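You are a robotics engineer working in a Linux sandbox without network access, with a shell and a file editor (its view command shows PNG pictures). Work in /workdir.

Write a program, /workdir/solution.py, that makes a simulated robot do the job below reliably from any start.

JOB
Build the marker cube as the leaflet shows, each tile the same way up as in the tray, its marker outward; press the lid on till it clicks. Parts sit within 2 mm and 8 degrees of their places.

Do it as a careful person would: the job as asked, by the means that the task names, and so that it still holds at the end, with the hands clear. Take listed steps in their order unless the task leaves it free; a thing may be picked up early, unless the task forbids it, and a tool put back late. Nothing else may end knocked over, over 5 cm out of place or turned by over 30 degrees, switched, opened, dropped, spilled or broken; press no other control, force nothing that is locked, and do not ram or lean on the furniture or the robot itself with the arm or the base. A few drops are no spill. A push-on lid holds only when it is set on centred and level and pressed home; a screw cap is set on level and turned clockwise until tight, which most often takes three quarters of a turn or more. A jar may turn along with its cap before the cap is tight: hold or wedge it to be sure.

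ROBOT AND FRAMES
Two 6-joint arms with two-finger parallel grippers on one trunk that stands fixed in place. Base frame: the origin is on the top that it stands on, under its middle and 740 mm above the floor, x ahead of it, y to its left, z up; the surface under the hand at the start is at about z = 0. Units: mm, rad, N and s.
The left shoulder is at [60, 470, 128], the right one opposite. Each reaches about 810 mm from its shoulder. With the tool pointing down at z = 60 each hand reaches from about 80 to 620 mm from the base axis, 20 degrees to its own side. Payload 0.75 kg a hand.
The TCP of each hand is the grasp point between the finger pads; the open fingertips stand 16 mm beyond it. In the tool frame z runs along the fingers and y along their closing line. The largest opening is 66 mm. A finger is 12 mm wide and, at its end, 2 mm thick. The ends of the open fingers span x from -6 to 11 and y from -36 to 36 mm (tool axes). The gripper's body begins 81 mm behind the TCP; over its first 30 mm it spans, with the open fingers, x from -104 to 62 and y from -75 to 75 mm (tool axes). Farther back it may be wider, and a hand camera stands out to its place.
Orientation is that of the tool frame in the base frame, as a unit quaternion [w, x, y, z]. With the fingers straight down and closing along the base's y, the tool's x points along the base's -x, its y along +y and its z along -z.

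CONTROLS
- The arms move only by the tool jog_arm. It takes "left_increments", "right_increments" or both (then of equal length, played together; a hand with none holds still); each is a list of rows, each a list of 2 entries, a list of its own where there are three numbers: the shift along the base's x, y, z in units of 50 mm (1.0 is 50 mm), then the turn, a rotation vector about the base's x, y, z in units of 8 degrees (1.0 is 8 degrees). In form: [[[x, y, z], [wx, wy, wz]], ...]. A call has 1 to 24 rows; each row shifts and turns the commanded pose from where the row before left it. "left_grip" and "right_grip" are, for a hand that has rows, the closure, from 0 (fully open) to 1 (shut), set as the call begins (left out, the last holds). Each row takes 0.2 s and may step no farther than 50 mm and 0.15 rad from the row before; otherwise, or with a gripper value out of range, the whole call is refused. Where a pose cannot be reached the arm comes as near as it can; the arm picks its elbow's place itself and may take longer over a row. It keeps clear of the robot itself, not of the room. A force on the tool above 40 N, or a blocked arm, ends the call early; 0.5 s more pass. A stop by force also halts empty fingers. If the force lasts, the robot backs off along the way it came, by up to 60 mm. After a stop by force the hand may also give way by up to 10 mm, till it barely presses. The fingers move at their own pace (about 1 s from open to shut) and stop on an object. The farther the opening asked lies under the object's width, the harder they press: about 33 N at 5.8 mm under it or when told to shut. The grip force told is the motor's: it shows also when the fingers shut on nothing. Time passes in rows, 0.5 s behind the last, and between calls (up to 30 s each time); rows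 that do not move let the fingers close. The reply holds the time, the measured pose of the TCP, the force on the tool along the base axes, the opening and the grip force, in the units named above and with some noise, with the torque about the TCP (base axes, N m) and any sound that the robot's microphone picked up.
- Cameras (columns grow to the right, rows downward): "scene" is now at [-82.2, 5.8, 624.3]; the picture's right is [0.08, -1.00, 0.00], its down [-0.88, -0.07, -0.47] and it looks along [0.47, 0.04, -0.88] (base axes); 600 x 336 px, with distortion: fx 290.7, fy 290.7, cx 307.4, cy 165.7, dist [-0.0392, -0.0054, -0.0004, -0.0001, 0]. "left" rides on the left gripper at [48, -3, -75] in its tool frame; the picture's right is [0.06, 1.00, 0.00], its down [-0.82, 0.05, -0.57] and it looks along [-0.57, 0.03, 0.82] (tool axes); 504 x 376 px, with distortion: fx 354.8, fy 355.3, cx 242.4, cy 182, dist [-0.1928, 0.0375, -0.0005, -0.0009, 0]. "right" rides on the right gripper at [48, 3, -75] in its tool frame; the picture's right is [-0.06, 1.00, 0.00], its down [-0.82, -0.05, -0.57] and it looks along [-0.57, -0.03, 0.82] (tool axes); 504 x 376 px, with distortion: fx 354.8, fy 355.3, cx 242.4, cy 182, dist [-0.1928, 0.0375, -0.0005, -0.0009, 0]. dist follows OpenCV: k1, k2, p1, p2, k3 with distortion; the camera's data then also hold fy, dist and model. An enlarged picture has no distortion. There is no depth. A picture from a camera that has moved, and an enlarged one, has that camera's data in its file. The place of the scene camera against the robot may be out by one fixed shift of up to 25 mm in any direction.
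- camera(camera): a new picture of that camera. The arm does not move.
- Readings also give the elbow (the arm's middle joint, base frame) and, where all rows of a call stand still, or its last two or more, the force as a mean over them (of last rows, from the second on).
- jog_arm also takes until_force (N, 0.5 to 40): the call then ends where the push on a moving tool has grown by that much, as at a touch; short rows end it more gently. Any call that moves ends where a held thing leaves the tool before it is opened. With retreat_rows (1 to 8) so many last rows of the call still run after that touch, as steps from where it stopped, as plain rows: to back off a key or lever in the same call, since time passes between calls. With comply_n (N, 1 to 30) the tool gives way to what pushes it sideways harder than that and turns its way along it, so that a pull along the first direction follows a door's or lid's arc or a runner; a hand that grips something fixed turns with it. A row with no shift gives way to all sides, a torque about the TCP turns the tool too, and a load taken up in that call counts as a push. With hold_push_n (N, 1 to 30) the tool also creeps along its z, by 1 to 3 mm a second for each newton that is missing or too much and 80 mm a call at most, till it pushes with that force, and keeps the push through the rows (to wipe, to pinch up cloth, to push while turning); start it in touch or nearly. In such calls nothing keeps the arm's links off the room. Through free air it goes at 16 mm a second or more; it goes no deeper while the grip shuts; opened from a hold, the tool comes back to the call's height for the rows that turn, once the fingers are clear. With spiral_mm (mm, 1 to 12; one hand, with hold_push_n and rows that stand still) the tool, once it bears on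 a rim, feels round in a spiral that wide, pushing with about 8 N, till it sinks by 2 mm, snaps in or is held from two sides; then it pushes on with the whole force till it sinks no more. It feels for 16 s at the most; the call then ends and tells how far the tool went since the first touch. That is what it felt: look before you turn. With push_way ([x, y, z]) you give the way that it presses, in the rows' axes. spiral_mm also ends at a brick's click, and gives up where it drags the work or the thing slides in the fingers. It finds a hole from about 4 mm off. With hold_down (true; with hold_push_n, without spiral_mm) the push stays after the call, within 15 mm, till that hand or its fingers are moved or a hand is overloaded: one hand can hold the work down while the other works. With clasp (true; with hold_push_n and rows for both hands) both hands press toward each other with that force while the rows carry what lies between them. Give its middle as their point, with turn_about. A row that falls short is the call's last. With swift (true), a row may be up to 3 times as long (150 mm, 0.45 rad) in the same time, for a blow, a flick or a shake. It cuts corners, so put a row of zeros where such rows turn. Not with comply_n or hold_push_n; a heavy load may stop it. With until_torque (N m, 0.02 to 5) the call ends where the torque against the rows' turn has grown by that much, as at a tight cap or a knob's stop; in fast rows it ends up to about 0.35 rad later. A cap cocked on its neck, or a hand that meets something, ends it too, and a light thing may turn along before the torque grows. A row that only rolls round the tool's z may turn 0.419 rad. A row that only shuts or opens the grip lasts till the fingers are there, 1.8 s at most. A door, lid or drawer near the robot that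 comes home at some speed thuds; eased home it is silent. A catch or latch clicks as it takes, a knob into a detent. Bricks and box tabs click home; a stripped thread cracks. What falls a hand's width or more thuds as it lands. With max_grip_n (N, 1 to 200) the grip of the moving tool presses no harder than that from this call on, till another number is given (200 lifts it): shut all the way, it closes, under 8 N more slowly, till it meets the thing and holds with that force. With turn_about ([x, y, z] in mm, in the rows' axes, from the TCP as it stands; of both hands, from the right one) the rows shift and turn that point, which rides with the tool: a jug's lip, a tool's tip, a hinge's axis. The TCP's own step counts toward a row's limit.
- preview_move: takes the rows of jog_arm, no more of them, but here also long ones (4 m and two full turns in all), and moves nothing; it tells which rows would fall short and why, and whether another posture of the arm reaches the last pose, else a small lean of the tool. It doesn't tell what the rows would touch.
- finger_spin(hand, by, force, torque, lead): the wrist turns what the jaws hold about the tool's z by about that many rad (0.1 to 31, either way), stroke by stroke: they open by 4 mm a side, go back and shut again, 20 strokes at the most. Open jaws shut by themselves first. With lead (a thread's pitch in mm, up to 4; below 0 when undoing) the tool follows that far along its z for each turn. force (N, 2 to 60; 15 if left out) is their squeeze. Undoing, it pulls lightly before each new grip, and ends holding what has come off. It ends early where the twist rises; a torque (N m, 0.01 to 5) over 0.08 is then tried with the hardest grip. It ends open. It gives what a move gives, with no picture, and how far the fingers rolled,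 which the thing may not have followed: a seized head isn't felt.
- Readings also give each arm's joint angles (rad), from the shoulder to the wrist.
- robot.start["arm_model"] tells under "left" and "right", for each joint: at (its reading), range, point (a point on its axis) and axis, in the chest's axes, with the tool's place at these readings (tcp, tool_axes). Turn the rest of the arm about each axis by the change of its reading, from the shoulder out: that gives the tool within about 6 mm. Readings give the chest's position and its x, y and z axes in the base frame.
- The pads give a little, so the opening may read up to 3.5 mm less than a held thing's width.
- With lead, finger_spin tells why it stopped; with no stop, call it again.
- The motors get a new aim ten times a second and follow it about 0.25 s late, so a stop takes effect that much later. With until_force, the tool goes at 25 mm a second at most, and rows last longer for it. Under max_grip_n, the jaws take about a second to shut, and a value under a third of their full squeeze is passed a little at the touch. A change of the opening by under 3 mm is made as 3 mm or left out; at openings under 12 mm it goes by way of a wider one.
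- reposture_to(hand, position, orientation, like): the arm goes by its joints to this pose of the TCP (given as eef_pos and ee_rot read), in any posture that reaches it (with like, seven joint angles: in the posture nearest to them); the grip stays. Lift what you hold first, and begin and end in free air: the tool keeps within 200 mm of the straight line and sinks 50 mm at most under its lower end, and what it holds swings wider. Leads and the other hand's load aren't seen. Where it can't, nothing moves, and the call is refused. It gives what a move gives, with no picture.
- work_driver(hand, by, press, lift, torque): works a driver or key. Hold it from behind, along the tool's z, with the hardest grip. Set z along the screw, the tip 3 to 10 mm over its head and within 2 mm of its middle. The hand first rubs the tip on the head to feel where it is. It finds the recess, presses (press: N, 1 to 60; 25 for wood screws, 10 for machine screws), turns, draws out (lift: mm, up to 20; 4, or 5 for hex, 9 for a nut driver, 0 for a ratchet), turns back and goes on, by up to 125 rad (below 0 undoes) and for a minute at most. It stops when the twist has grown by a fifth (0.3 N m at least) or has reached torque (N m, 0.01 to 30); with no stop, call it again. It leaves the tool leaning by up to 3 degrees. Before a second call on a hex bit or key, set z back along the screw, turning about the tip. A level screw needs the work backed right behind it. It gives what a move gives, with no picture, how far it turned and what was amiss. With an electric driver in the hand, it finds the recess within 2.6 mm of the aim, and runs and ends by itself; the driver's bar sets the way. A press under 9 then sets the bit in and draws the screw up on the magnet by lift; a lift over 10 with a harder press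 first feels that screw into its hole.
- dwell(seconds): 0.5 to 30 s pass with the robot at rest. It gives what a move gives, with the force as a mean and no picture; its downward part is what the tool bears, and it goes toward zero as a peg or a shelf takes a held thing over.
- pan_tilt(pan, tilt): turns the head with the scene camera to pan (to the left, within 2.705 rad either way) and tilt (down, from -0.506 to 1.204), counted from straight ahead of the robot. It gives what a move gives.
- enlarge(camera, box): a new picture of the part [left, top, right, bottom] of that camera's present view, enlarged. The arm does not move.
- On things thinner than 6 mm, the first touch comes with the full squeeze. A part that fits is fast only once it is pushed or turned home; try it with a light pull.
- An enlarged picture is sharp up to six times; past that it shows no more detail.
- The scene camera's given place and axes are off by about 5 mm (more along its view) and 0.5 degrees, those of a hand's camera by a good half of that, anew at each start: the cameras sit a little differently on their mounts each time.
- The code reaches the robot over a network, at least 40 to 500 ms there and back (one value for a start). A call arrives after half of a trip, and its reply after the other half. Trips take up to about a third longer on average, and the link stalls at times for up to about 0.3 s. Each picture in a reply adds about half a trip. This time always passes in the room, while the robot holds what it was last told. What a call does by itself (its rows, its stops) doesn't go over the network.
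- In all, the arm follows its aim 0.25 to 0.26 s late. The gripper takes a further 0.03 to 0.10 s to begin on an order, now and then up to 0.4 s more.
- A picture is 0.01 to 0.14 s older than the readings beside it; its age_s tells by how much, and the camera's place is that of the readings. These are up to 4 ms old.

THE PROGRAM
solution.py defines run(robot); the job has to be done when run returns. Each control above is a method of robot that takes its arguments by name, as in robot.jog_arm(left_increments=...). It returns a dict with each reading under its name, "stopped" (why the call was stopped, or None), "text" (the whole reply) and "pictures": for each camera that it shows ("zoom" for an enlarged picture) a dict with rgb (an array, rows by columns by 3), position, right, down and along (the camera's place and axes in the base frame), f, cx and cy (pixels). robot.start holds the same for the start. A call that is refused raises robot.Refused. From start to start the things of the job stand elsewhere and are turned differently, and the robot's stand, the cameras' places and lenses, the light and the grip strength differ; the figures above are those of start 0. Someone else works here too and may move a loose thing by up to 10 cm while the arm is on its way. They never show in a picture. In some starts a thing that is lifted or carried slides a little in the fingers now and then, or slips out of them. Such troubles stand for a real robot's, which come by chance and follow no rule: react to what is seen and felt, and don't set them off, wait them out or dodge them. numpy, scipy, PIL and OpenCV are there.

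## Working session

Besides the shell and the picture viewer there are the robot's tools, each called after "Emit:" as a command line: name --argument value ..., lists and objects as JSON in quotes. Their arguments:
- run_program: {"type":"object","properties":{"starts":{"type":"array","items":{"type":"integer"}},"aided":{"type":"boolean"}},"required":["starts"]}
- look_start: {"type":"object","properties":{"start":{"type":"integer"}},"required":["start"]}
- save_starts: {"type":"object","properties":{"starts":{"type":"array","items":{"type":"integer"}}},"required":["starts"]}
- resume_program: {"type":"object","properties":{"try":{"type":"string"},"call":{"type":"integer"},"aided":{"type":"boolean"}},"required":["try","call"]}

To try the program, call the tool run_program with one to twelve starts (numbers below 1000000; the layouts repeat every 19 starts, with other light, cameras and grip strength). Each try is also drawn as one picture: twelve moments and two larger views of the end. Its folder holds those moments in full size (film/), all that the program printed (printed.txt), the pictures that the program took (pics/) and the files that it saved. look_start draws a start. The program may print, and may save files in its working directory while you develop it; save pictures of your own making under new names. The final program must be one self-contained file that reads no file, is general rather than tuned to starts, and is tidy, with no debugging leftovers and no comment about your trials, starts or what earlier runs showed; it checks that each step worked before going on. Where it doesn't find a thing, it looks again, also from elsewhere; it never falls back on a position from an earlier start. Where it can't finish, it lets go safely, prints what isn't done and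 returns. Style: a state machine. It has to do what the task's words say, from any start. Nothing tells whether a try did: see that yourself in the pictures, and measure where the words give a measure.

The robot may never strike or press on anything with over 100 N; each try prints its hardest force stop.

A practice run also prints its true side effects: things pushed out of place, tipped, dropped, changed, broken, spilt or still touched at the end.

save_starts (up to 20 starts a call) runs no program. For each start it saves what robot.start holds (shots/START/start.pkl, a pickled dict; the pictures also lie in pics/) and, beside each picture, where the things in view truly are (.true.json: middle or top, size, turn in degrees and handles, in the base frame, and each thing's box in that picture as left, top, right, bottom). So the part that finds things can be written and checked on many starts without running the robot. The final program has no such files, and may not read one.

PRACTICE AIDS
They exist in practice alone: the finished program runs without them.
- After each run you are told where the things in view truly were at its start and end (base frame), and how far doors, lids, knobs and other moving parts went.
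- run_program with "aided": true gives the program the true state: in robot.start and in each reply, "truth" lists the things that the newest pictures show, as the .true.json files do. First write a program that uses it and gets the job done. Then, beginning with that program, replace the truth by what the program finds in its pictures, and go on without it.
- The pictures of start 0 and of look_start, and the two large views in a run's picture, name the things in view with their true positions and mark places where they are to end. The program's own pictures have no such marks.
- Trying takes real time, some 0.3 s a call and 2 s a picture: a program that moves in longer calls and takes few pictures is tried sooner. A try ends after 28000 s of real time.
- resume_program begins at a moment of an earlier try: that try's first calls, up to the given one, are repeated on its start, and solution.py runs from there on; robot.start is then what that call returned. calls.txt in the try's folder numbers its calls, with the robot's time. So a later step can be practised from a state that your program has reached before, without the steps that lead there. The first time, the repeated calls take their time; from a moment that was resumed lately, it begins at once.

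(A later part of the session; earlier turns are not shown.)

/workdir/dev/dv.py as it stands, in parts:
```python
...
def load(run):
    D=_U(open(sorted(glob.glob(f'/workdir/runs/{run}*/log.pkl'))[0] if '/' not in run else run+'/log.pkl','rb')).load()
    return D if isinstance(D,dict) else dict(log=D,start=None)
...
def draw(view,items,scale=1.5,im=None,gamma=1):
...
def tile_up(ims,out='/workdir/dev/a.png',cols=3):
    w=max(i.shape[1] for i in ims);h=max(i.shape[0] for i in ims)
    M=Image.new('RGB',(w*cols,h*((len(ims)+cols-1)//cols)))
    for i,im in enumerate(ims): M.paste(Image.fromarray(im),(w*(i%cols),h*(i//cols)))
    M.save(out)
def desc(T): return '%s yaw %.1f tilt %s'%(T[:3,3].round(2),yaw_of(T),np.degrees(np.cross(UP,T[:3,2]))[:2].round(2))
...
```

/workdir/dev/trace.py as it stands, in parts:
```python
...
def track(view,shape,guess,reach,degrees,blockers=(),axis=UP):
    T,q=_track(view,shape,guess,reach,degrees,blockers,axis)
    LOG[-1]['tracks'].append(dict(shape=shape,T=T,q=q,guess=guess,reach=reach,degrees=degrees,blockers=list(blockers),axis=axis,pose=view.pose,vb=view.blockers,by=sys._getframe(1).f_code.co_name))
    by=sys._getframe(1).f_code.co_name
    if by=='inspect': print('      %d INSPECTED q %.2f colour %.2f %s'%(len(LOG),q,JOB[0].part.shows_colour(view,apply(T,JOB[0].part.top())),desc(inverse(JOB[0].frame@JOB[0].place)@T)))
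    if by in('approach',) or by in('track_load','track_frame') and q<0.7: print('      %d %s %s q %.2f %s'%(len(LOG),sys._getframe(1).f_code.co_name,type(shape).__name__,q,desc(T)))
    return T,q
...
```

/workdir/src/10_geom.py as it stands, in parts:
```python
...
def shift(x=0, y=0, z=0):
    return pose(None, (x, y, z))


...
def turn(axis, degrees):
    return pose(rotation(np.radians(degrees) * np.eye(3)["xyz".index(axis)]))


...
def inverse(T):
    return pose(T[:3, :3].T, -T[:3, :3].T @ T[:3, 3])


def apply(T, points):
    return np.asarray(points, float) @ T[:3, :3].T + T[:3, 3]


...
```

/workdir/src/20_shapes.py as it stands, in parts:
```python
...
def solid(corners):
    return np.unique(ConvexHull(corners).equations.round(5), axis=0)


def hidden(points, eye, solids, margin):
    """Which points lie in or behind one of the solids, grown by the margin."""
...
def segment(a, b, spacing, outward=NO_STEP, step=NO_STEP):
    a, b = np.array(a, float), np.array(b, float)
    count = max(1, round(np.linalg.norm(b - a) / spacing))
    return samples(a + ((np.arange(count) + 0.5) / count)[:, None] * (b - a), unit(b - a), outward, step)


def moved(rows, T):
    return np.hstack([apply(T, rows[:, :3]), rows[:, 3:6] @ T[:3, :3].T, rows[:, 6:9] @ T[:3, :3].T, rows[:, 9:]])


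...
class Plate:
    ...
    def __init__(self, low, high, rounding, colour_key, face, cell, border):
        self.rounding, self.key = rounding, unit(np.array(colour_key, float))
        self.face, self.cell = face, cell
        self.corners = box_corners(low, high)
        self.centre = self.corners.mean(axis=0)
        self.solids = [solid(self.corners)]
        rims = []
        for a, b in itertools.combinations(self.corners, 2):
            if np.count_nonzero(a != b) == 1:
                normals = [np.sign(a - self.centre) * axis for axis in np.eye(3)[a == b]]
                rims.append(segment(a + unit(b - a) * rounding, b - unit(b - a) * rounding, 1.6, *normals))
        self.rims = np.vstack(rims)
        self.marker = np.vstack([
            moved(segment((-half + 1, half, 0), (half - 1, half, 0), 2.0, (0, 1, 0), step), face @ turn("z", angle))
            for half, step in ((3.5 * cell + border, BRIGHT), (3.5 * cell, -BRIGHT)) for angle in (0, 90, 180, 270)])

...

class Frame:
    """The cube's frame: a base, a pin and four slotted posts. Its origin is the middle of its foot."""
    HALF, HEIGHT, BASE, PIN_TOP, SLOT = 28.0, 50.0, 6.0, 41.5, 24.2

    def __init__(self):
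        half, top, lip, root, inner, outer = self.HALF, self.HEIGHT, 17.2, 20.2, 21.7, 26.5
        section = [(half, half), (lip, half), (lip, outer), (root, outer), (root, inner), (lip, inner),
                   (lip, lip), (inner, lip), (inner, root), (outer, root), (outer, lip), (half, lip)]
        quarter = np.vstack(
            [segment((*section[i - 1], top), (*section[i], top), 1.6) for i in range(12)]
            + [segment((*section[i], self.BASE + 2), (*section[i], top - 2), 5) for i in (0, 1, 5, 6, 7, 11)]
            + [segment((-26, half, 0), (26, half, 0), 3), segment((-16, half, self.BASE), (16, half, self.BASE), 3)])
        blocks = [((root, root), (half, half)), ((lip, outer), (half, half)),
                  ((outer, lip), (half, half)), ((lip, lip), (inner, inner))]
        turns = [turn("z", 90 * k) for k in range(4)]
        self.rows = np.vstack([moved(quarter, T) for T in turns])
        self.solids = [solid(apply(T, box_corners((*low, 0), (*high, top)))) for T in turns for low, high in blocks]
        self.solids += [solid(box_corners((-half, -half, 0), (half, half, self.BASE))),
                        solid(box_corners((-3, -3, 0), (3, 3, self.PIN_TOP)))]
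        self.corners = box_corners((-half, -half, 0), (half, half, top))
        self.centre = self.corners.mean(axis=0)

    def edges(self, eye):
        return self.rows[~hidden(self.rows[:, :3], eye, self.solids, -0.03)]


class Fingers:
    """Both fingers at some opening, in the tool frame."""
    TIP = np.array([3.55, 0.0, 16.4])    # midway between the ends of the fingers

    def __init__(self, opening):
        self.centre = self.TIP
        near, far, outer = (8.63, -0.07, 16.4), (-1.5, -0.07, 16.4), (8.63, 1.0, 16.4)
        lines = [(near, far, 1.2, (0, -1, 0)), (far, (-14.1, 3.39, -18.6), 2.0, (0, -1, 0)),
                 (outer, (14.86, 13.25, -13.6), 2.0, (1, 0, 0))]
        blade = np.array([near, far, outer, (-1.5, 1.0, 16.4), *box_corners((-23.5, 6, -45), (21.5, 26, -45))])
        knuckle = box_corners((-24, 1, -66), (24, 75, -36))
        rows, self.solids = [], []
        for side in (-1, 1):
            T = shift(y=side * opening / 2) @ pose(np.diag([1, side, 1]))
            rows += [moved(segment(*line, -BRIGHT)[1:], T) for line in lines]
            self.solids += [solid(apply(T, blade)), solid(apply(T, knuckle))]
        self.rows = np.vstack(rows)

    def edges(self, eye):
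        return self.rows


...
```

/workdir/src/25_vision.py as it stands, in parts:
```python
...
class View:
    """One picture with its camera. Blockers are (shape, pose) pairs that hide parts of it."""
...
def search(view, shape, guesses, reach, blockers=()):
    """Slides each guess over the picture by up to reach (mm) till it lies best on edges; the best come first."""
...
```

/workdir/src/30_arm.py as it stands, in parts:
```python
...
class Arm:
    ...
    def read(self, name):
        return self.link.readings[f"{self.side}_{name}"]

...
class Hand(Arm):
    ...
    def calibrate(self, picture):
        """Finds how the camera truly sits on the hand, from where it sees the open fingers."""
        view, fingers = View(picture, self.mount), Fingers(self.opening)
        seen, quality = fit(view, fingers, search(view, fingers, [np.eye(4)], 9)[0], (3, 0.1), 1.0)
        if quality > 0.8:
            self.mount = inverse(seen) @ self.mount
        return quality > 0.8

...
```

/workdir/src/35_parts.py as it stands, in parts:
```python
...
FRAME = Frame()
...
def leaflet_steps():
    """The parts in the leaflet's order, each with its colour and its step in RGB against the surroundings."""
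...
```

View /workdir/dev/a.png

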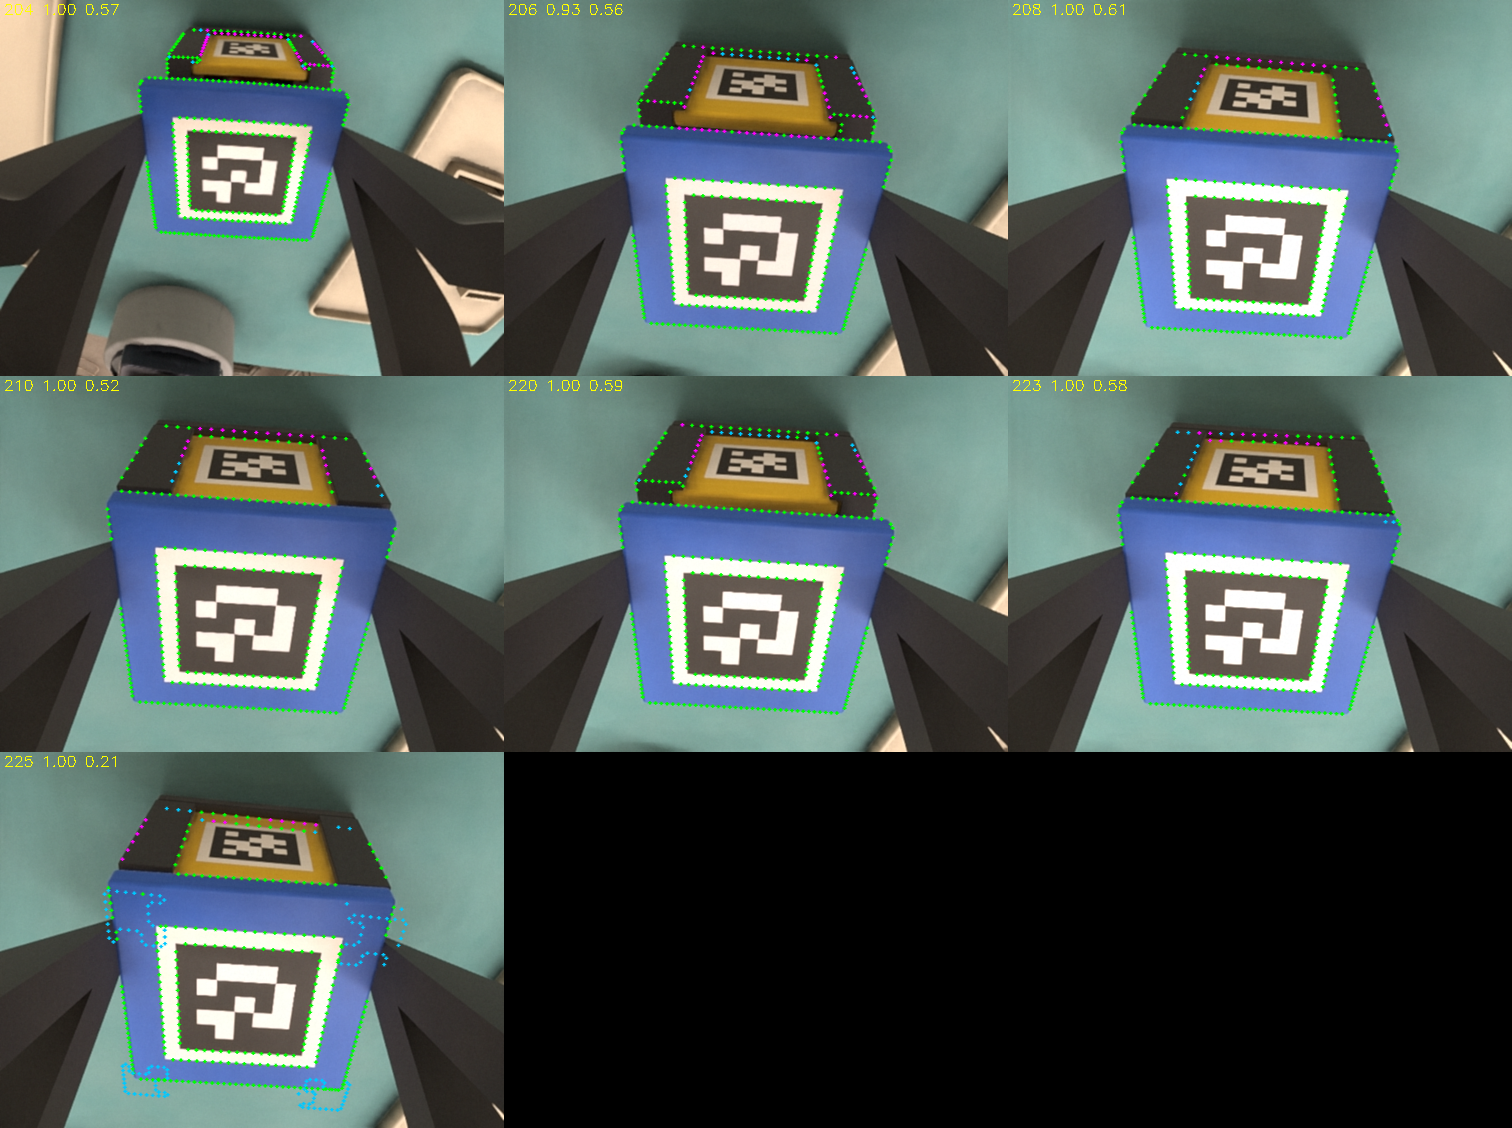

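```bash
cd /workdir; cat > dev/slides.py <<'E'
import sys,glob,re
for d in sorted(glob.glob('/workdir/runs/%s*'%sys.argv[1]),key=lambda p:int(p.split('start')[-1])):
    out=[];cur=None
    for l in open(d+'/printed.txt'):
        m=re.match(r'\d+ ENGAGE (.*) t=',l)
        if m: cur=m.group(1).split()[0]; first=True; ne=0
        m=re.search(r'in frame.*z (\S+) F.*tip \[(.*?)\]',l)
        if m and cur:
            ne+=1
            if first: out.append([cur,' '.join('%.0f'%float(v) for v in m.group(2).split()),0]); first=False
            out[-1][2]=ne
    print(d.split('/')[-1],' | '.join('%s %s n%d'%tuple(o) for o in out))
E
python dev/slides.py 018; grep -h "heard\|left the tool" runs/018*/printed.txt | sort | uniq -c
```

```text
018_start7 brass -0 -0 2 n3 | rubber -1 -0 3 n3 | motion 2 -0 3 n3 | red 0 1 35 n3 | green 0 1 32 n5 | yellow 0 0 32 n3 | orange 0 -0 31 n5 | lid 0 -13 -2 n3
018_start8 brass -1 -0 3 n3 | rubber -1 -0 4 n3 | motion -0 -0 2 n3 | red 0 1 32 n14 | green -0 0 42 n5 | yellow 0 -0 32 n7 | orange 0 -0 31 n3 | lid 0 -13 -2 n3
018_start9 brass 1 -0 2 n3 | rubber -0 -0 5 n4 | motion -0 -0 2 n4 | red 0 1 38 n3 | green -0 -0 37 n3 | yellow 0 -1 31 n5 | orange 0 0 39 n4 | lid 0 -13 -2 n4
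018_start10 brass 1 -0 1 n3 | rubber -0 -0 4 n3 | motion -1 -0 3 n3 | red 2 2 31 n3 | green 2 1 31 n3 | yellow 2 2 33 n5 | orange -2 -1 31 n3
018_start11 brass -1 0 2 n3 | rubber -0 -0 4 n3 | motion -0 -0 3 n3 | red -0 1 31 n3 | green 0 -1 31 n3 | yellow 0 -0 31 n3 | orange 0 -1 32 n3 | lid -0 12 1 n2 | lid -0 12 1 n2 | lid -0 12 2 n1 | lid -0 12 2 n2 | lid -0 13 2 n1
018_start12 brass -1 -0 2 n3 | rubber -0 -0 4 n3 | motion 0 -0 3 n4 | red 1 0 31 n5 | green 1 1 32 n8 | yellow 1 1 32 n4 | orange -1 -0 31 n3
      1    [247 jog_arm] None ['heard: snap']
      1    [292 jog_arm] None ['heard: snap']
      1    [314 jog_arm] None ['heard: snap']
```

```bash
cd /workdir; python - <<'E'
s=open('src/20_shapes.py').read()
s=s.replace('''class Fingers:
''','''class Cube:
    """The frame with the parts that are in it so far, given as (shape, place) pairs."""

    def __init__(self, frame, contents):
        self.frame, self.contents = frame, contents
        self.corners, self.centre = frame.corners, frame.centre
        self.filling = [solid(apply(place, shape.corners)) for shape, place in contents]
        self.solids = frame.solids + self.filling

    def edges(self, eye):
        """The parts have some play, so their edges are sampled more thinly than the frame's."""
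        rows = self.frame.edges(eye)
        rows = rows[~hidden(rows[:, :3], eye, self.filling, 0.7)]
        for (shape, place), own in zip(self.contents, self.filling):
            more = moved(shape.edges(apply(inverse(place), eye))[::2], place)
            others = [planes for planes in self.solids if planes is not own]
            rows = np.vstack([rows, more[~hidden(more[:, :3], eye, others, 0.7)]])
        return rows


class Fingers:
''')
open('src/20_shapes.py','w').write(s)
E
cat > dev/t3.py <<'E'
from dv import *
import sys
P=leaflet_steps()
def entries(run):
    D=load(run); sn=sorted(D['snaps'])
    for i,e in enumerate(D['log']):
        for t in e['tracks']:
            if t['shape'] is FRAME:
                k=max(s for s in sn if s<=i); n=len(D['snaps'][k]['job']['fitted'])
                v=View(list(e['reply']['pictures'].values())[0],t['pose'],t['vb'])
                yield i+1,n,v,t,D['snaps'][k]['job']['state'][1]
if __name__=='__main__':
  ims=[]
  for c,n,v,t,st in entries('../runs/018_start'+sys.argv[1]):
    if n<int(sys.argv[2]) or st=='SURVEY': continue
    cube=Cube(FRAME,[(p.shape,p.place) for p in P[:n]]); bl=t['blockers'][n:]
    t0=time.time(); T,q=track(v,cube,t['guess'],t['reach'],t['degrees'],bl)
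    print(c,n,st,'old %.2f'%t['q'],desc(t['T']),'| new %.2f'%q,desc(T),'%.2fs'%(time.time()-t0))
    ims.append(draw(v,[(cube,T,bl)],1))
  tile_up(ims[:12],cols=4)
E
cd dev; python t3.py 11 6
```

```text
174 6 CARRY old 0.83 [209.85   6.62  -5.25] yaw -76.8 tilt [ 0.12 -0.18] | new 0.82 [209.89   6.61  -5.35] yaw -76.8 tilt [ 0.14 -0.22] 0.57s
176 6 ENGAGE old 0.84 [209.75   6.62  -4.76] yaw -76.7 tilt [-0.03 -0.19] | new 0.78 [209.75   6.61  -4.8 ] yaw -76.7 tilt [-0.03 -0.2 ] 0.13s
179 6 ENGAGE old 0.82 [209.83   6.44  -4.83] yaw -76.6 tilt [-0.1  -0.27] | new 0.76 [209.84   6.43  -4.87] yaw -76.6 tilt [-0.1  -0.29] 0.13s
181 6 RELEASE old 0.83 [209.99   6.43  -4.87] yaw -76.4 tilt [-0.58 -0.09] | new 0.71 [209.98   6.43  -4.86] yaw -76.4 tilt [-0.59 -0.08] 0.14s
184 6 INSPECT old 0.85 [209.85   7.68  -4.85] yaw -76.7 tilt [ 0.04 -0.16] | new 0.73 [209.82   7.6   -5.02] yaw -76.6 tilt [ 0.05 -0.21] 0.52s
204 7 CARRY old 0.57 [212.33   5.17   1.26] yaw -75.8 tilt [0.49 1.42] | new 0.77 [213.88   4.83   0.36] yaw -75.4 tilt [ 0.18 -0.63] 0.66s
206 7 ENGAGE old 0.56 [212.47   4.74   1.03] yaw -75.7 tilt [0.21 1.34] | new 0.77 [213.88   4.32   0.11] yaw -75.2 tilt [-0.23 -0.5 ] 0.17s
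208 7 ENGAGE old 0.61 [213.42   4.6    6.19] yaw -75.4 tilt [-0.77 -1.38] | new 0.82 [213.51   4.55   0.44] yaw -75.3 tilt [-0.57 -0.54] 0.14s
210 7 RELEASE old 0.52 [214.07   4.15   7.43] yaw -75.3 tilt [-1.06 -2.75] | new 0.77 [213.6    4.27   0.28] yaw -75.2 tilt [-0.49 -0.54] 0.14s
218 7 CARRY old 0.65 [211.43   5.64   1.07] yaw -76.9 tilt [0.55 1.46] | new 0.77 [213.18   5.13   0.16] yaw -76.3 tilt [ 0.13 -0.59] 0.73s
220 7 ENGAGE old 0.59 [211.65   5.49   0.95] yaw -76.7 tilt [0.21 1.45] | new 0.74 [213.06   5.06   0.04] yaw -76.1 tilt [-0.24 -0.47] 0.16s
223 7 ENGAGE old 0.58 [213.26   4.83   6.42] yaw -74.3 tilt [-0.27 -0.44] | new 0.78 [213.16   5.08   0.08] yaw -76.0 tilt [-0.33 -0.42] 0.14s
225 7 RELEASE old 0.21 [212.78   4.81  13.19] yaw -76.6 tilt [-0.42 -0.41] | new 0.77 [213.12   4.8    0.47] yaw -75.4 tilt [-0.56 -0.49] 0.15s
233 7 CARRY old 0.69 [212.6    4.5    1.07] yaw -74.3 tilt [-2.02  0.79] | new 0.76 [213.74   6.21   0.21] yaw -74.4 tilt [ 0.19 -0.71] 0.71s
235 7 ENGAGE old 0.51 [211.43   5.58   3.22] yaw -75.0 tilt [-0.48  2.48] | new 0.77 [213.38   5.64   0.12] yaw -74.2 tilt [-0.57 -0.57] 0.16s
243 7 CARRY old 0.65 [211.74   6.62   0.91] yaw -74.6 tilt [0.53 1.8 ] | new 0.77 [213.56   6.24   0.02] yaw -74.3 tilt [ 0.12 -0.66] 0.69s
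245 7 ENGAGE old 0.53 [210.71   6.8    1.4 ] yaw -75.4 tilt [0.58 2.44] | new 0.73 [213.35   5.9   -0.06] yaw -74.2 tilt [-0.24 -0.48] 0.16s
253 7 CARRY old 0.68 [211.24   6.71   1.19] yaw -75.3 tilt [0.44 1.81] | new 0.80 [213.35   6.21   0.16] yaw -74.6 tilt [-0.   -0.65] 0.74s
255 7 ENGAGE old 0.62 [210.89   5.64   1.6 ] yaw -74.6 tilt [-0.8   2.22] | new 0.75 [213.19   5.99   0.08] yaw -74.1 tilt [-0.26 -0.41] 0.15s
264 7 ENGAGE old 0.50 [211.03   5.3    1.49] yaw -74.3 tilt [-0.86  1.97] | new 0.72 [213.26   5.91   0.19] yaw -74.2 tilt [-0.28 -0.37] 0.15s
272 7 CARRY old 0.68 [213.31   5.86   0.05] yaw -74.6 tilt [-0.4  -0.56] | new 0.75 [213.63   6.41  -0.21] yaw -74.6 tilt [ 0.29 -0.94] 0.70s
274 7 ENGAGE old 0.61 [213.     5.88   0.04] yaw -74.7 tilt [-0.35 -0.39] | new 0.74 [213.05   5.98  -0.11] yaw -74.4 tilt [-0.13 -0.4 ] 0.16s
279 7 ENGAGE old 0.55 [212.87   5.87   5.52] yaw -74.7 tilt [-0.31 -0.46] | new 0.77 [213.01   5.76   0.14] yaw -74.4 tilt [-0.62 -0.48] 0.15s
281 7 RELEASE old 0.22 [213.29   6.51  11.99] yaw -75.7 tilt [ 0.64 -1.46] | new 0.73 [213.22   5.89   0.24] yaw -74.3 tilt [-0.56 -0.43] 0.15s
289 7 CARRY old 0.63 [210.83   6.95   1.06] yaw -74.2 tilt [-0.97  1.77] | new 0.80 [212.95   7.82  -0.1 ] yaw -74.2 tilt [-0.   -0.55] 0.70s
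291 7 ENGAGE old 0.52 [210.81   7.21   1.6 ] yaw -74.2 tilt [-0.82  2.23] | new 0.73 [213.12   7.73   0.12] yaw -74.0 tilt [-0.15 -0.47] 0.17s
299 7 CARRY old 0.70 [213.06   7.81   0.07] yaw -74.3 tilt [-0.15 -0.56] | new 0.81 [213.14   8.08   0.01] yaw -74.3 tilt [ 0.17 -0.64] 0.73s
301 7 ENGAGE old 0.57 [212.86   7.75   0.32] yaw -74.2 tilt [-0.24 -0.55] | new 0.76 [212.94   7.84   0.11] yaw -73.9 tilt [-0.06 -0.54] 0.16s
303 7 ENGAGE old 0.48 [212.88   7.62   5.36] yaw -74.0 tilt [-0.27 -0.61] | new 0.71 [212.94   7.48  -0.09] yaw -73.5 tilt [-0.4 -0.5] 0.15s
```

View /workdir/dev/a.png

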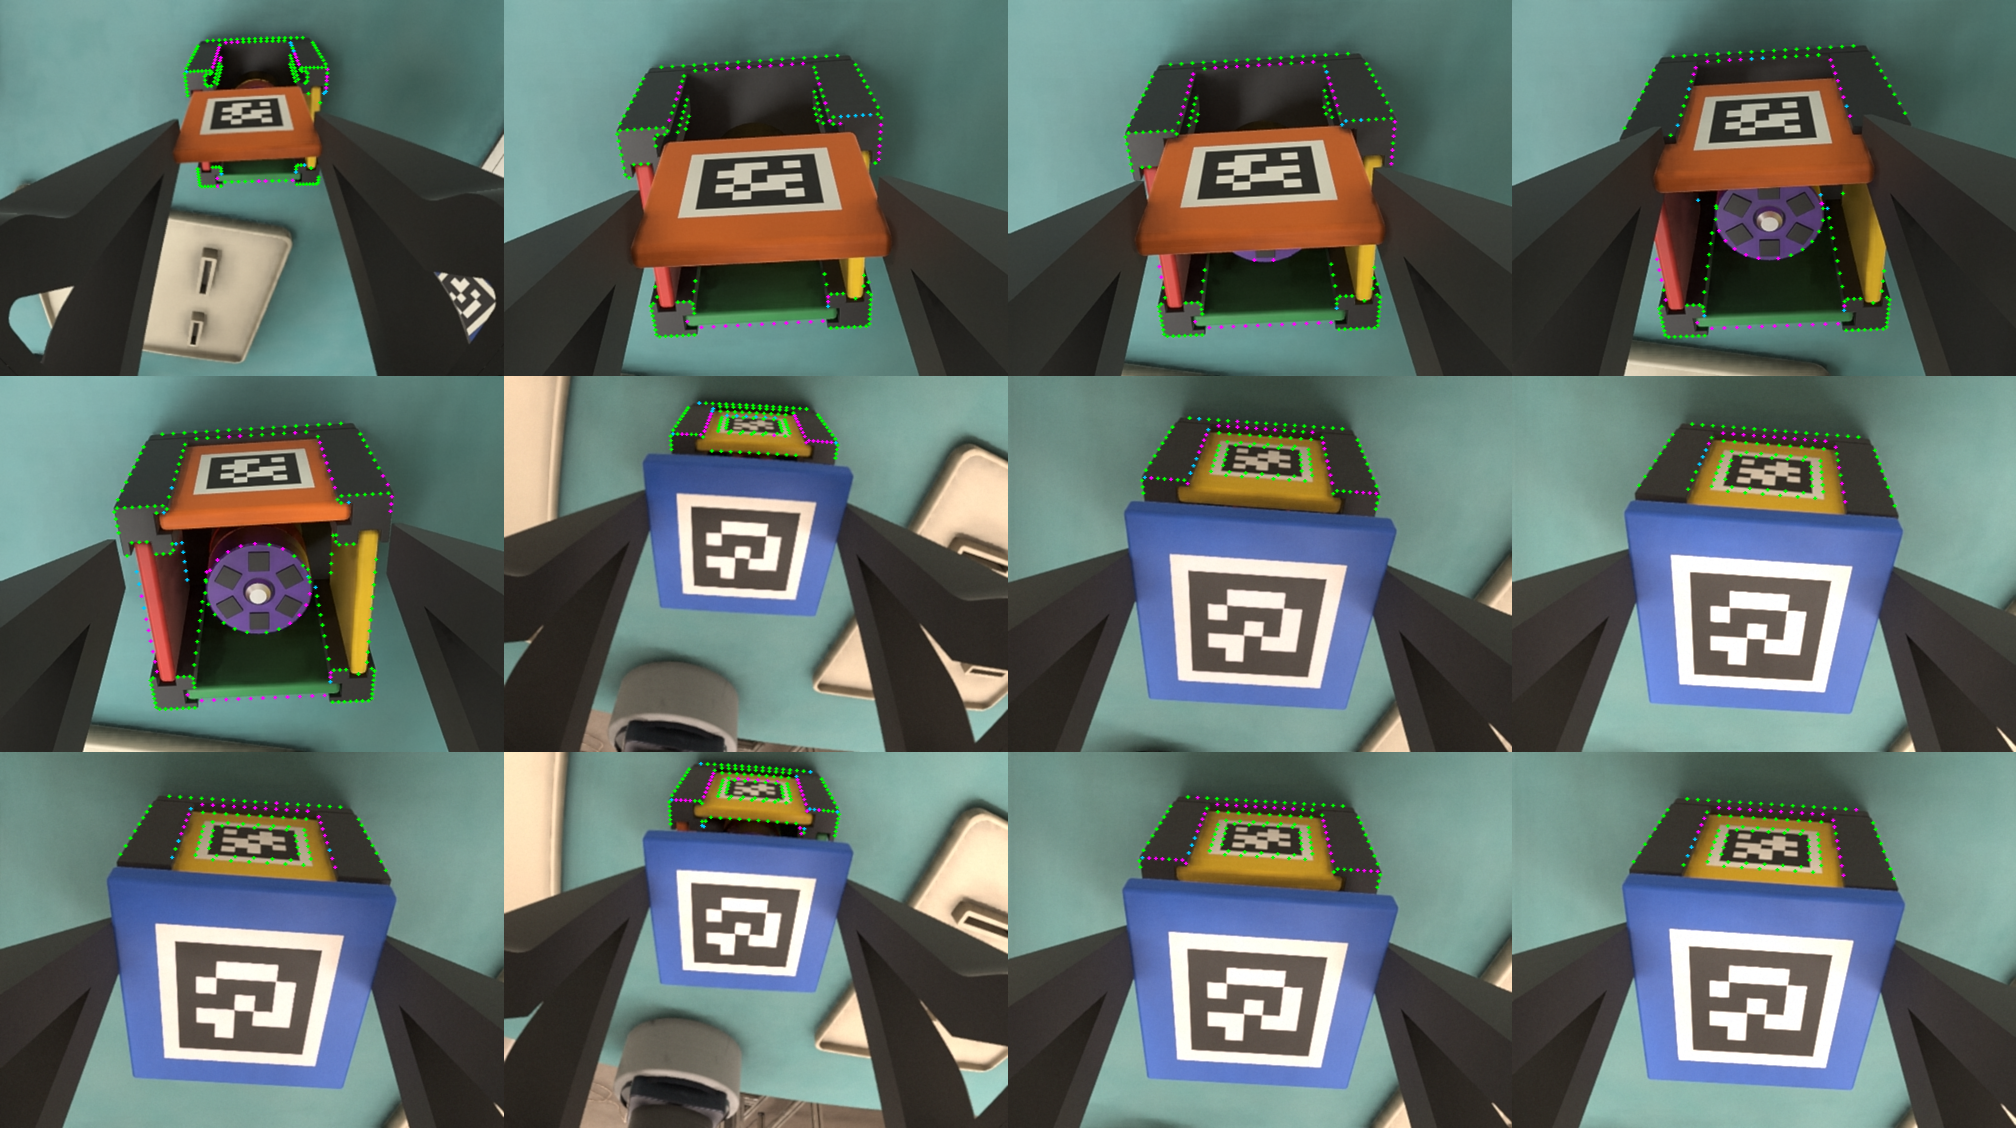

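```bash
cd /workdir; for s in 7 8 9 10 12; do echo == $s; awk '/ENGAGE .* tile/{p=1;buf=""} p{buf=buf"\n"$0} /RELEASE .* tile/{ if(p){n=gsub(/in frame/,"in frame",buf); if(n>3) print buf}; p=0}' runs/018_start$s/printed.txt | cut -c1-150; done
```

```text
== 7

135 ENGAGE green tile t=200
   137 in frame [ 1.73 -0.67 48.12] yaw 0.2 tilt [-0. -0.] z 54.12 F [0.6, 1.9, 5.8] tip [ 0.06  0.91 32.06]
   settle 2 left [0.08 0.93 4.24]
   141 in frame [-0.15  0.64 43.96] yaw 0.3 tilt [-0.4  0.1] z 49.96 F [-1.4, -2.2, 9.2] tip [ 0.05  0.89 32.1 ]
   143 in frame [ 0.54 -0.99 44.63] yaw -0.3 tilt [-0.7 -0.4] z 50.63 F [2.1, 7.5, -4.5] tip [ 0.06  0.9  32.06]
   settle 9 left [0.27 0.96 4.05]
   154 in frame [ 0.34 -0.37 40.51] yaw -0.2 tilt [-1.  -0.3] z 46.51 F [-0.6, -7.0, 0.9] tip [ 0.06  0.9  32.06]
154 RELEASE green tile t=222

223 ENGAGE orange tile t=328
   225 in frame [-0.72  0.05 49.37] yaw 0.0 tilt [-0.3  0.1] z 55.37 F [2.0, 3.0, 5.2] tip [ 0.18 -0.31 31.39]
   settle 1 left [-0.1   0.81  3.57]
   228 in frame [ 0.6  -0.03 44.01] yaw 0.4 tilt [-0.8 -0.4] z 50.01 F [-3.7, -15.6, 4.1] tip [ 0.22 -0.35 31.29]
   230 in frame [-0.8  -0.17 46.76] yaw 0.1 tilt [1.  0.5] z 52.76 F [-4.1, -15.7, -3.8] tip [ 0.15 -0.33 31.36]
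   settle 4 left [-0.24  0.61  4.38]
   236 in frame [ 0.29  0.82 36.74] yaw 0.4 tilt [2.3 0.2] z 42.74 F [-2.5, -8.0, 2.0] tip [ 0.21 -0.41 31.22]
236 RELEASE orange tile t=343
== 8

97 ENGAGE red tile t=147
   99 in frame [-1.24 -0.75 46.55] yaw 0.1 tilt [-0.2  0.1] z 52.55 F [1.7, 3.7, 5.7] tip [ 0.05  1.37 31.82]
   settle 12 left [ 0.27 -1.27  3.95]
   113 in frame [ 0.54  0.11 43.95] yaw -0.1 tilt [-0.6 -0.4] z 49.95 F [-2.6, -7.6, 4.9] tip [ 0.05  1.36 31.81]
   115 in frame [ 0.32 -0.29 41.15] yaw -0.9 tilt [-0.5 -0.9] z 47.15 F [3.3, 9.8, -5.3] tip [ 0.05  1.37 31.79]
   settle 1 left [-0.21  0.38  3.3 ]
   118 in frame [-0.51 -0.26 44.88] yaw 0.0 tilt [-0.2 -0.5] z 50.88 F [-1.2, -4.1, 2.7] tip [ 0.05  1.35 31.81]
   120 in frame [-0.44 -0.3  44.27] yaw 0.0 tilt [-0.2 -0.5] z 50.27 F [4.8, 22.4, 0.0] tip [ 0.06  1.34 31.85]
   settle 2 left [-0.15  0.82  3.33]
   124 in frame [-1.06  0.62 44.8 ] yaw -0.0 tilt [-0.2 -0.4] z 50.80 F [-1.9, -5.8, 3.5] tip [ 0.06  1.38 31.77]
   126 in frame [-0.6   0.36 44.36] yaw 0.0 tilt [-0.2 -0.6] z 50.36 F [5.6, 23.4, 2.4] tip [ 0.06  1.37 31.79]
   settle 8 left [0.22 1.16 5.31]
   136 in frame [-0.73  0.2  46.05] yaw 0.1 tilt [-0.1 -0. ] z 52.05 F [0.6, 3.4, 5.3] tip [ 0.05  1.35 31.84]
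   138 in frame [ 1.46 -1.03 46.16] yaw 0.1 tilt [-0.4 -0.5] z 52.16 F [-0.1, -2.9, -7.3] tip [ 0.04  1.35 31.81]
   settle 1 left [0.3  0.65 4.12]
   141 in frame [-0.56  0.37 44.23] yaw 0.2 tilt [-0.3 -0.5] z 50.23 F [-4.4, -17.0, 1.5] tip [ 0.05  1.36 31.8 ]
   143 in frame [ 0.37 -0.25 43.39] yaw 0.3 tilt [-0.4 -0.7] z 49.39 F [5.1, 21.8, 1.6] tip [ 0.06  1.37 31.8 ]
   settle 2 left [0.39 1.   4.54]
   147 in frame [-0.19 -0.12 42.64] yaw 0.3 tilt [-0.3 -0.5] z 48.64 F [-1.6, -8.2, 0.7] tip [ 0.07  1.37 31.8 ]
   149 in frame [ 0.46 -0.4  36.99] yaw -0.6 tilt [-0.6 -1.7] z 42.99 F [-3.9, -16.3, -1.5] tip [ 0.06  1.38 31.79]
149 RELEASE red tile t=208

168 ENGAGE green tile t=239
   170 in frame [-0.58 -0.56 44.23] yaw 0.1 tilt [-0.5  0.2] z 50.23 F [6.2, 16.9, 1.3] tip [-0.01  0.45 41.62]
   settle 4 left [0.02 0.37 3.84]
   176 in frame [ 0.32  0.39 44.67] yaw 0.1 tilt [-0.2  0.2] z 50.67 F [-1.7, -7.0, 2.3] tip [-0.02  0.5  41.54]
   178 in frame [ 1.34 -0.11 46.43] yaw 0.2 tilt [-0.4 -0.1] z 52.43 F [2.0, 7.9, -1.1] tip [ 0.01  0.5  41.5 ]
   settle 1 left [0.33 0.01 2.76]
   181 in frame [-0.34 -0.57 39.14] yaw 0.2 tilt [-1.1  0.4] z 45.14 F [-1.8, -8.2, 1.5] tip [-0.01  0.52 41.52]
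181 RELEASE green tile t=254

201 ENGAGE yellow tile t=289
   203 in frame [-0.15 -0.86 44.98] yaw 0.4 tilt [0.3 0.3] z 50.98 F [6.9, 20.8, 3.7] tip [ 0.06 -0.2  31.95]
   settle 3 left [0.55 0.5  3.  ]
   208 in frame [ 1.08 -0.81 46.21] yaw 0.4 tilt [0.3 0.2] z 52.21 F [-3.5, -11.0, -0.8] tip [ 0.05 -0.19 31.93]
   210 in frame [-0.83 -0.78 43.89] yaw -0.2 tilt [0.1 0.2] z 49.89 F [9.1, 24.4, 3.1] tip [ 0.05 -0.21 31.98]
   settle 2 left [-0.16  0.1   2.76]
   214 in frame [-0.87 -0.02 44.08] yaw 0.1 tilt [ 0.2 -0.1] z 50.08 F [-3.8, -10.4, 0.0] tip [ 0.05 -0.2  31.94]
   216 in frame [-1.3  -0.4  46.62] yaw 0.2 tilt [0.1 0.4] z 52.62 F [-6.6, -22.8, -4.1] tip [ 0.04 -0.19 31.93]
   settle 10 left [0.19 0.67 4.83]
   228 in frame [-0.39 -0.06 39.64] yaw 0.3 tilt [0.3 0.9] z 45.64 F [-1.0, -2.6, 2.6] tip [ 0.04 -0.21 31.96]
228 RELEASE yellow tile t=320
== 9

158 ENGAGE yellow tile t=200
   160 in frame [-1.67 -0.85 44.59] yaw 0.1 tilt [-0.   0.3] z 50.59 F [4.6, 19.6, 2.1] tip [ 0.06 -0.89 30.84]
   settle 4 left [-0.1   0.64  3.58]
   166 in frame [ 0.6   0.28 43.8 ] yaw 0.0 tilt [-0.1  0.1] z 49.80 F [-1.7, -16.0, 2.4] tip [ 0.06 -0.88 30.8 ]
   168 in frame [-0.26  0.22 46.59] yaw 0.0 tilt [-0.   0.5] z 52.59 F [-0.2, -1.5, -7.4] tip [ 0.05 -0.89 30.82]
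   settle 7 left [-0.07  0.13  3.01]
   177 in frame [-0.44 -0.17 40.65] yaw 0.2 tilt [-0.2  1.2] z 46.65 F [-3.8, -15.4, -1.9] tip [ 0.05 -0.86 30.82]
177 RELEASE yellow tile t=218
== 10

159 ENGAGE yellow tile t=200
   161 in frame [-0.55  1.11 48.09] yaw -0.3 tilt [0.2 0.4] z 54.09 F [-0.1, 2.5, 4.7] tip [ 1.91  1.91 32.71]
   settle 12 left [0.61 1.17 4.31]
   175 in frame [ 0.68  0.26 43.74] yaw -0.2 tilt [-0.1  0.1] z 49.74 F [-5.1, -15.0, 5.4] tip [ 1.92  1.92 32.73]
   177 in frame [ 0.14 -0.23 45.97] yaw 0.1 tilt [0.1 0.9] z 51.97 F [0.2, 2.3, -7.1] tip [ 1.9   1.91 32.74]
   settle 0 left [0.27 0.04 1.97]
   179 in frame [-0.32 -0.54 40.16] yaw 0.1 tilt [0.1 1.6] z 46.16 F [-3.5, -7.4, 1.7] tip [ 1.9   1.91 32.72]
179 RELEASE yellow tile t=219
== 12

101 ENGAGE red tile t=120
   103 in frame [-1.43  0.15 49.31] yaw 0.4 tilt [ 0.1 -0.1] z 55.31 F [5.2, 17.8, 1.7] tip [ 0.59  0.28 31.46]
   settle 2 left [ 0.11 -0.17  1.93]
   107 in frame [ 0.73 -0.49 43.89] yaw -0.1 tilt [-0.1 -0.4] z 49.89 F [-1.2, -8.9, 5.1] tip [ 0.59  0.29 31.45]
   109 in frame [ 0.08  0.45 44.34] yaw -0.6 tilt [ 0.1 -0.6] z 50.34 F [0.1, -1.5, -8.6] tip [ 0.57  0.3  31.44]
   settle 12 left [-0.25  0.99  4.07]
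   123 in frame [ 0.44  0.14 40.38] yaw -0.2 tilt [-0.2 -0.8] z 46.38 F [-2.2, -9.0, 1.0] tip [ 0.58  0.28 31.47]
123 RELEASE red tile t=140

142 ENGAGE green tile t=166
   144 in frame [-0.06  0.39 48.65] yaw 0.3 tilt [0.  0.2] z 54.65 F [-3.7, -15.0, -1.8] tip [ 0.59  1.2  31.63]
   settle 0 left [0.03 0.39 4.65]
   146 in frame [-0.05  0.93 44.13] yaw 0.2 tilt [-0.3  0.2] z 50.13 F [-3.3, -10.8, 5.8] tip [ 0.58  1.22 31.62]
   148 in frame [ 0.11 -0.55 45.56] yaw -0.3 tilt [-0.6 -0.2] z 51.56 F [3.4, 8.0, -5.0] tip [ 0.58  1.22 31.59]
   settle 1 left [-0.06  0.74  4.66]
   151 in frame [-0.44  0.49 43.86] yaw -0.3 tilt [-0.7  0.1] z 49.86 F [-3.9, -11.6, 2.3] tip [ 0.58  1.2  31.61]
   153 in frame [-0.3   0.87 47.12] yaw -0.2 tilt [ 0.  -0.1] z 53.12 F [5.2, 17.0, 0.5] tip [ 0.58  1.22 31.61]
   settle 0 left [-0.13  0.91  3.12]
   155 in frame [-0.36  0.23 43.55] yaw -0.1 tilt [-0.4  0.1] z 49.55 F [-2.1, -6.9, 4.8] tip [ 0.59  1.21 31.59]
   157 in frame [-0.43 -0.4  35.67] yaw 0.3 tilt [-1.9  0.2] z 41.67 F [-1.0, -2.8, 2.6] tip [ 0.58  1.2  31.63]
157 RELEASE green tile t=178
```

```bash
cd /workdir/dev; python - <<'E'
from dv import *
ims=[]
for s in (7,8,9,10,11,12):
    D=load('../runs/018_start%d'%s)
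    es=[e for e in D['log'] if e['name']=='enlarge' and e['args']['camera']=='scene' and len(e['tracks'])>0 and e['tracks'][0]['shape'] is FRAME]
    ims.append(es[-1]['reply']['pictures']['zoom']['rgb'])
    if s in(7,9,11): ims.append([e for e in D['log'] if e['name']=='camera' and e['args']['camera']=='scene'][0]['reply']['pictures']['scene']['rgb'])
tile_up(ims,cols=3)
E
```

```text
(no output)
```

View /workdir/dev/a.png

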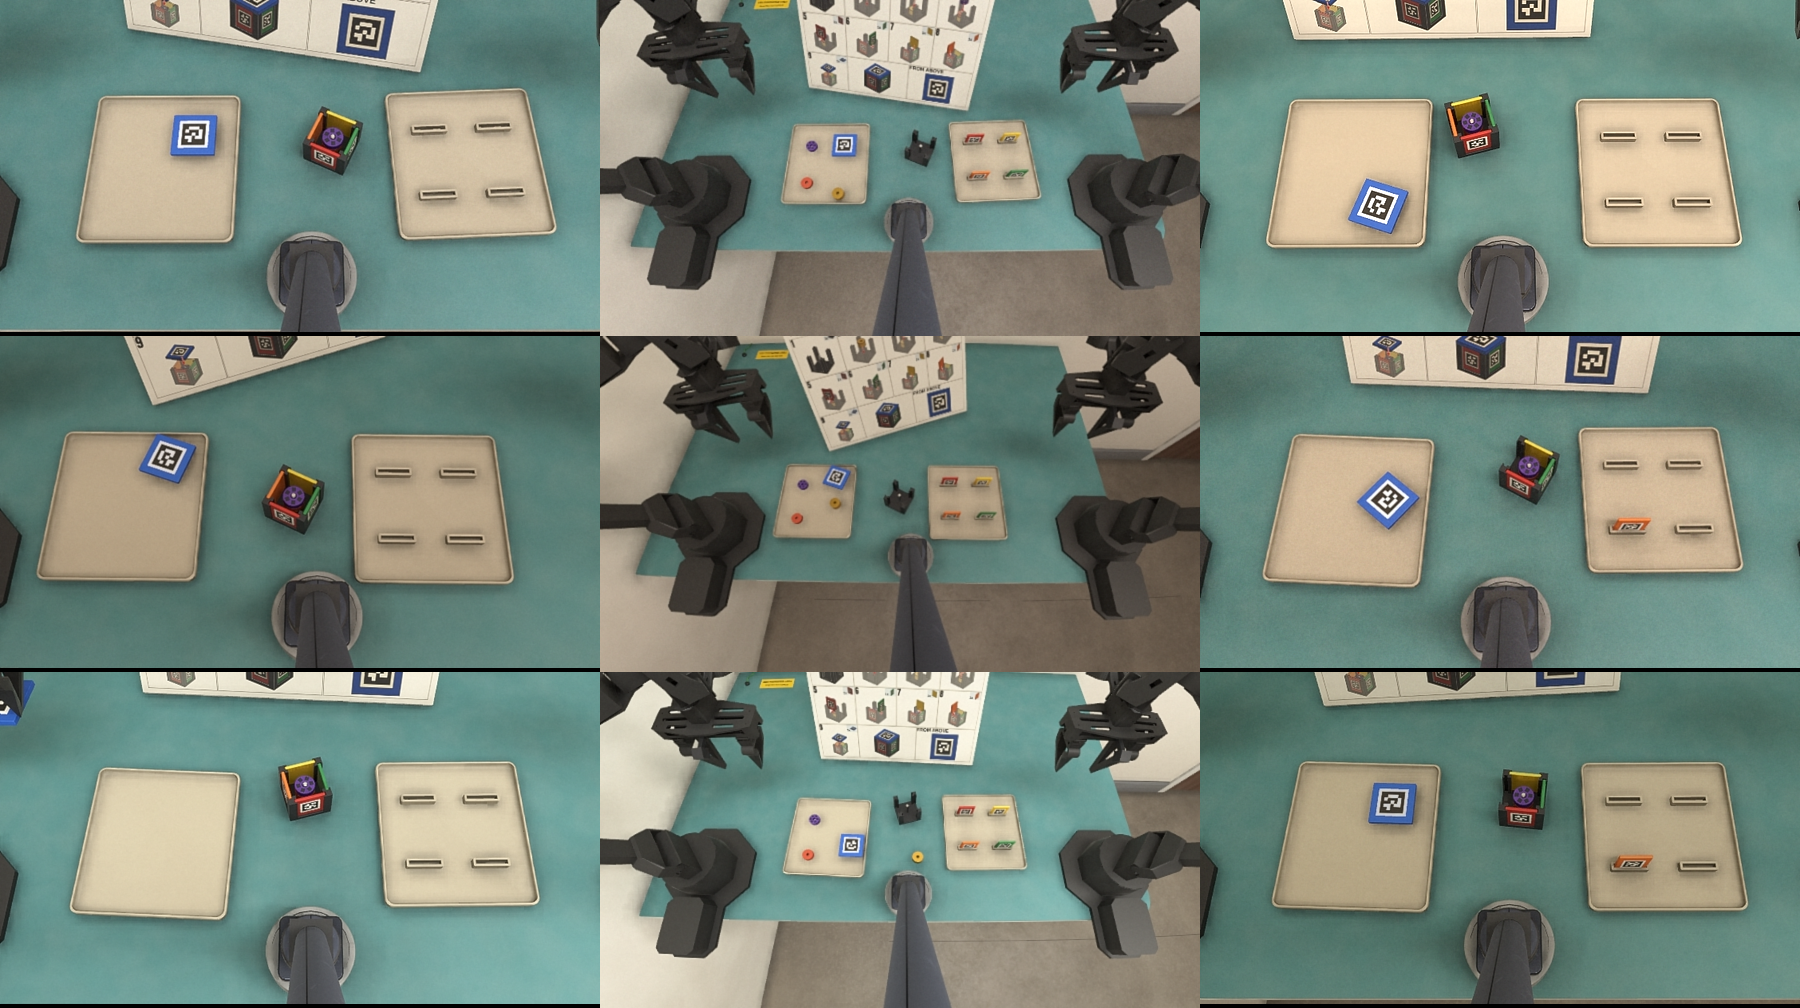

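```bash
cd /workdir; python - <<'E'
s=open('src/20_shapes.py').read()
s=s.replace("for i in (0, 1, 5, 6, 7, 11)]","for i in (0, 1, 2, 5, 6, 7, 10, 11)]")
s=s.replace("rows = rows[~hidden(rows[:, :3], eye, self.filling, 0.7)]","rows = rows[~hidden(rows[:, :3], eye, self.filling, 0.1)]")
open('src/20_shapes.py','w').write(s)
E
cd dev; cat > t4.py <<'E'
from t3 import *
import inspect
src=open('/workdir/src/20_shapes.py').read()
a=src.index('class Frame:'); b=src.index('class Cube:')
fs=src[a:b].replace('class Frame:','class PF:').replace('def __init__(self):','def __init__(self,x):').replace('self.HALF, self.HEIGHT, 17.2, 20.2, 21.7, 26.5','x[:6]; self.BASE=x[6]; foot=x[7]')
fs=fs.replace('segment((-26, half, 0), (26, half, 0), 3)','segment((-26, half, foot), (26, half, foot), 3)').replace('self.centre = self.corners.mean(axis=0)','self.centre=np.array([0,0,25.])')
exec(fs)
groups={}
for s in (7,8,9,10,11,12):
  seen=set()
  for c,n,v,t,st in entries('../runs/018_start%d'%s):
    if st in('INSPECT','ENGAGE') and (st,n) not in seen and t['q']>0.65:
        seen.add((st,n)); 
        if st=='INSPECT' and n<7: groups.setdefault(n+1,[]).append((v,t['T'],[]))
        elif st=='ENGAGE': groups.setdefault(n,[]).append((v,t['T'],t['blockers'][n:]))
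x0=[28,50,17.2,20.2,21.7,26.5,6,0,24.2,6]
for n,items in sorted(groups.items()):
    def make(x):
        cs=[(p.shape,p.place if i<3 else turn('z',90*(i-3))@shift(0,-x[8],x[9])) for i,p in enumerate(P[:n])]
        return Cube(PF(x),cs)
    make=functools.cache(make); mk=lambda x:make(tuple(x))
    print(n,len(items),end=' '); calibrate(mk,x0,items,[0.01 if n<1 else 1,0.01,1,1,1,1,1,1,1,1],iters=3)
E
time python t4.py
```

```text
0 6 params [28.   50.   17.15 20.14 21.63 26.36  5.82 -0.28 24.2   6.  ] sd [0.01 0.01 0.01 0.01 0.02 0.02 0.11 0.2  1.   1.  ] median res px 0.24
1 12 params [28.02 50.01 17.12 20.15 21.65 26.39  5.42  1.57 24.2   6.  ] sd [0.02 0.01 0.01 0.02 0.02 0.02 0.05 0.12 1.   1.  ] median res px 0.28
2 12 params [27.67 50.01 16.91 19.91 21.39 26.06  5.95  1.9  24.2   6.  ] sd [0.02 0.01 0.01 0.02 0.02 0.02 0.05 0.13 1.   1.  ] median res px 0.28
3 12 params [27.79 50.01 16.96 19.95 21.52 26.17  6.21  1.07 24.2   6.  ] sd [0.03 0.01 0.02 0.02 0.02 0.03 0.07 0.1  1.   1.  ] median res px 0.28
4 12 params [27.96 50.   17.06 20.06 21.69 26.31  6.97  0.88 24.09  6.03] sd [0.02 0.01 0.02 0.02 0.02 0.03 0.07 0.07 0.04 0.06] median res px 0.25
5 12 params [27.93 49.99 17.03 20.08 21.64 26.3   6.91  0.91 24.04  5.63] sd [0.02 0.01 0.02 0.02 0.02 0.02 0.08 0.07 0.03 0.02] median res px 0.26
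6 12 params [27.98 49.99 17.08 20.16 21.63 26.37  5.17  0.73 24.03  5.68] sd [0.02 0.01 0.01 0.02 0.02 0.02 0.09 0.09 0.02 0.02] median res px 0.26
7 9 params [27.97 49.99 17.11 20.13 21.65 26.35  7.46  0.83 24.01  5.62] sd [0.03 0.01 0.02 0.02 0.02 0.03 0.14 0.11 0.03 0.03] median res px 0.29
real	0m45.007s
user	0m44.411s
sys	0m0.764s
```

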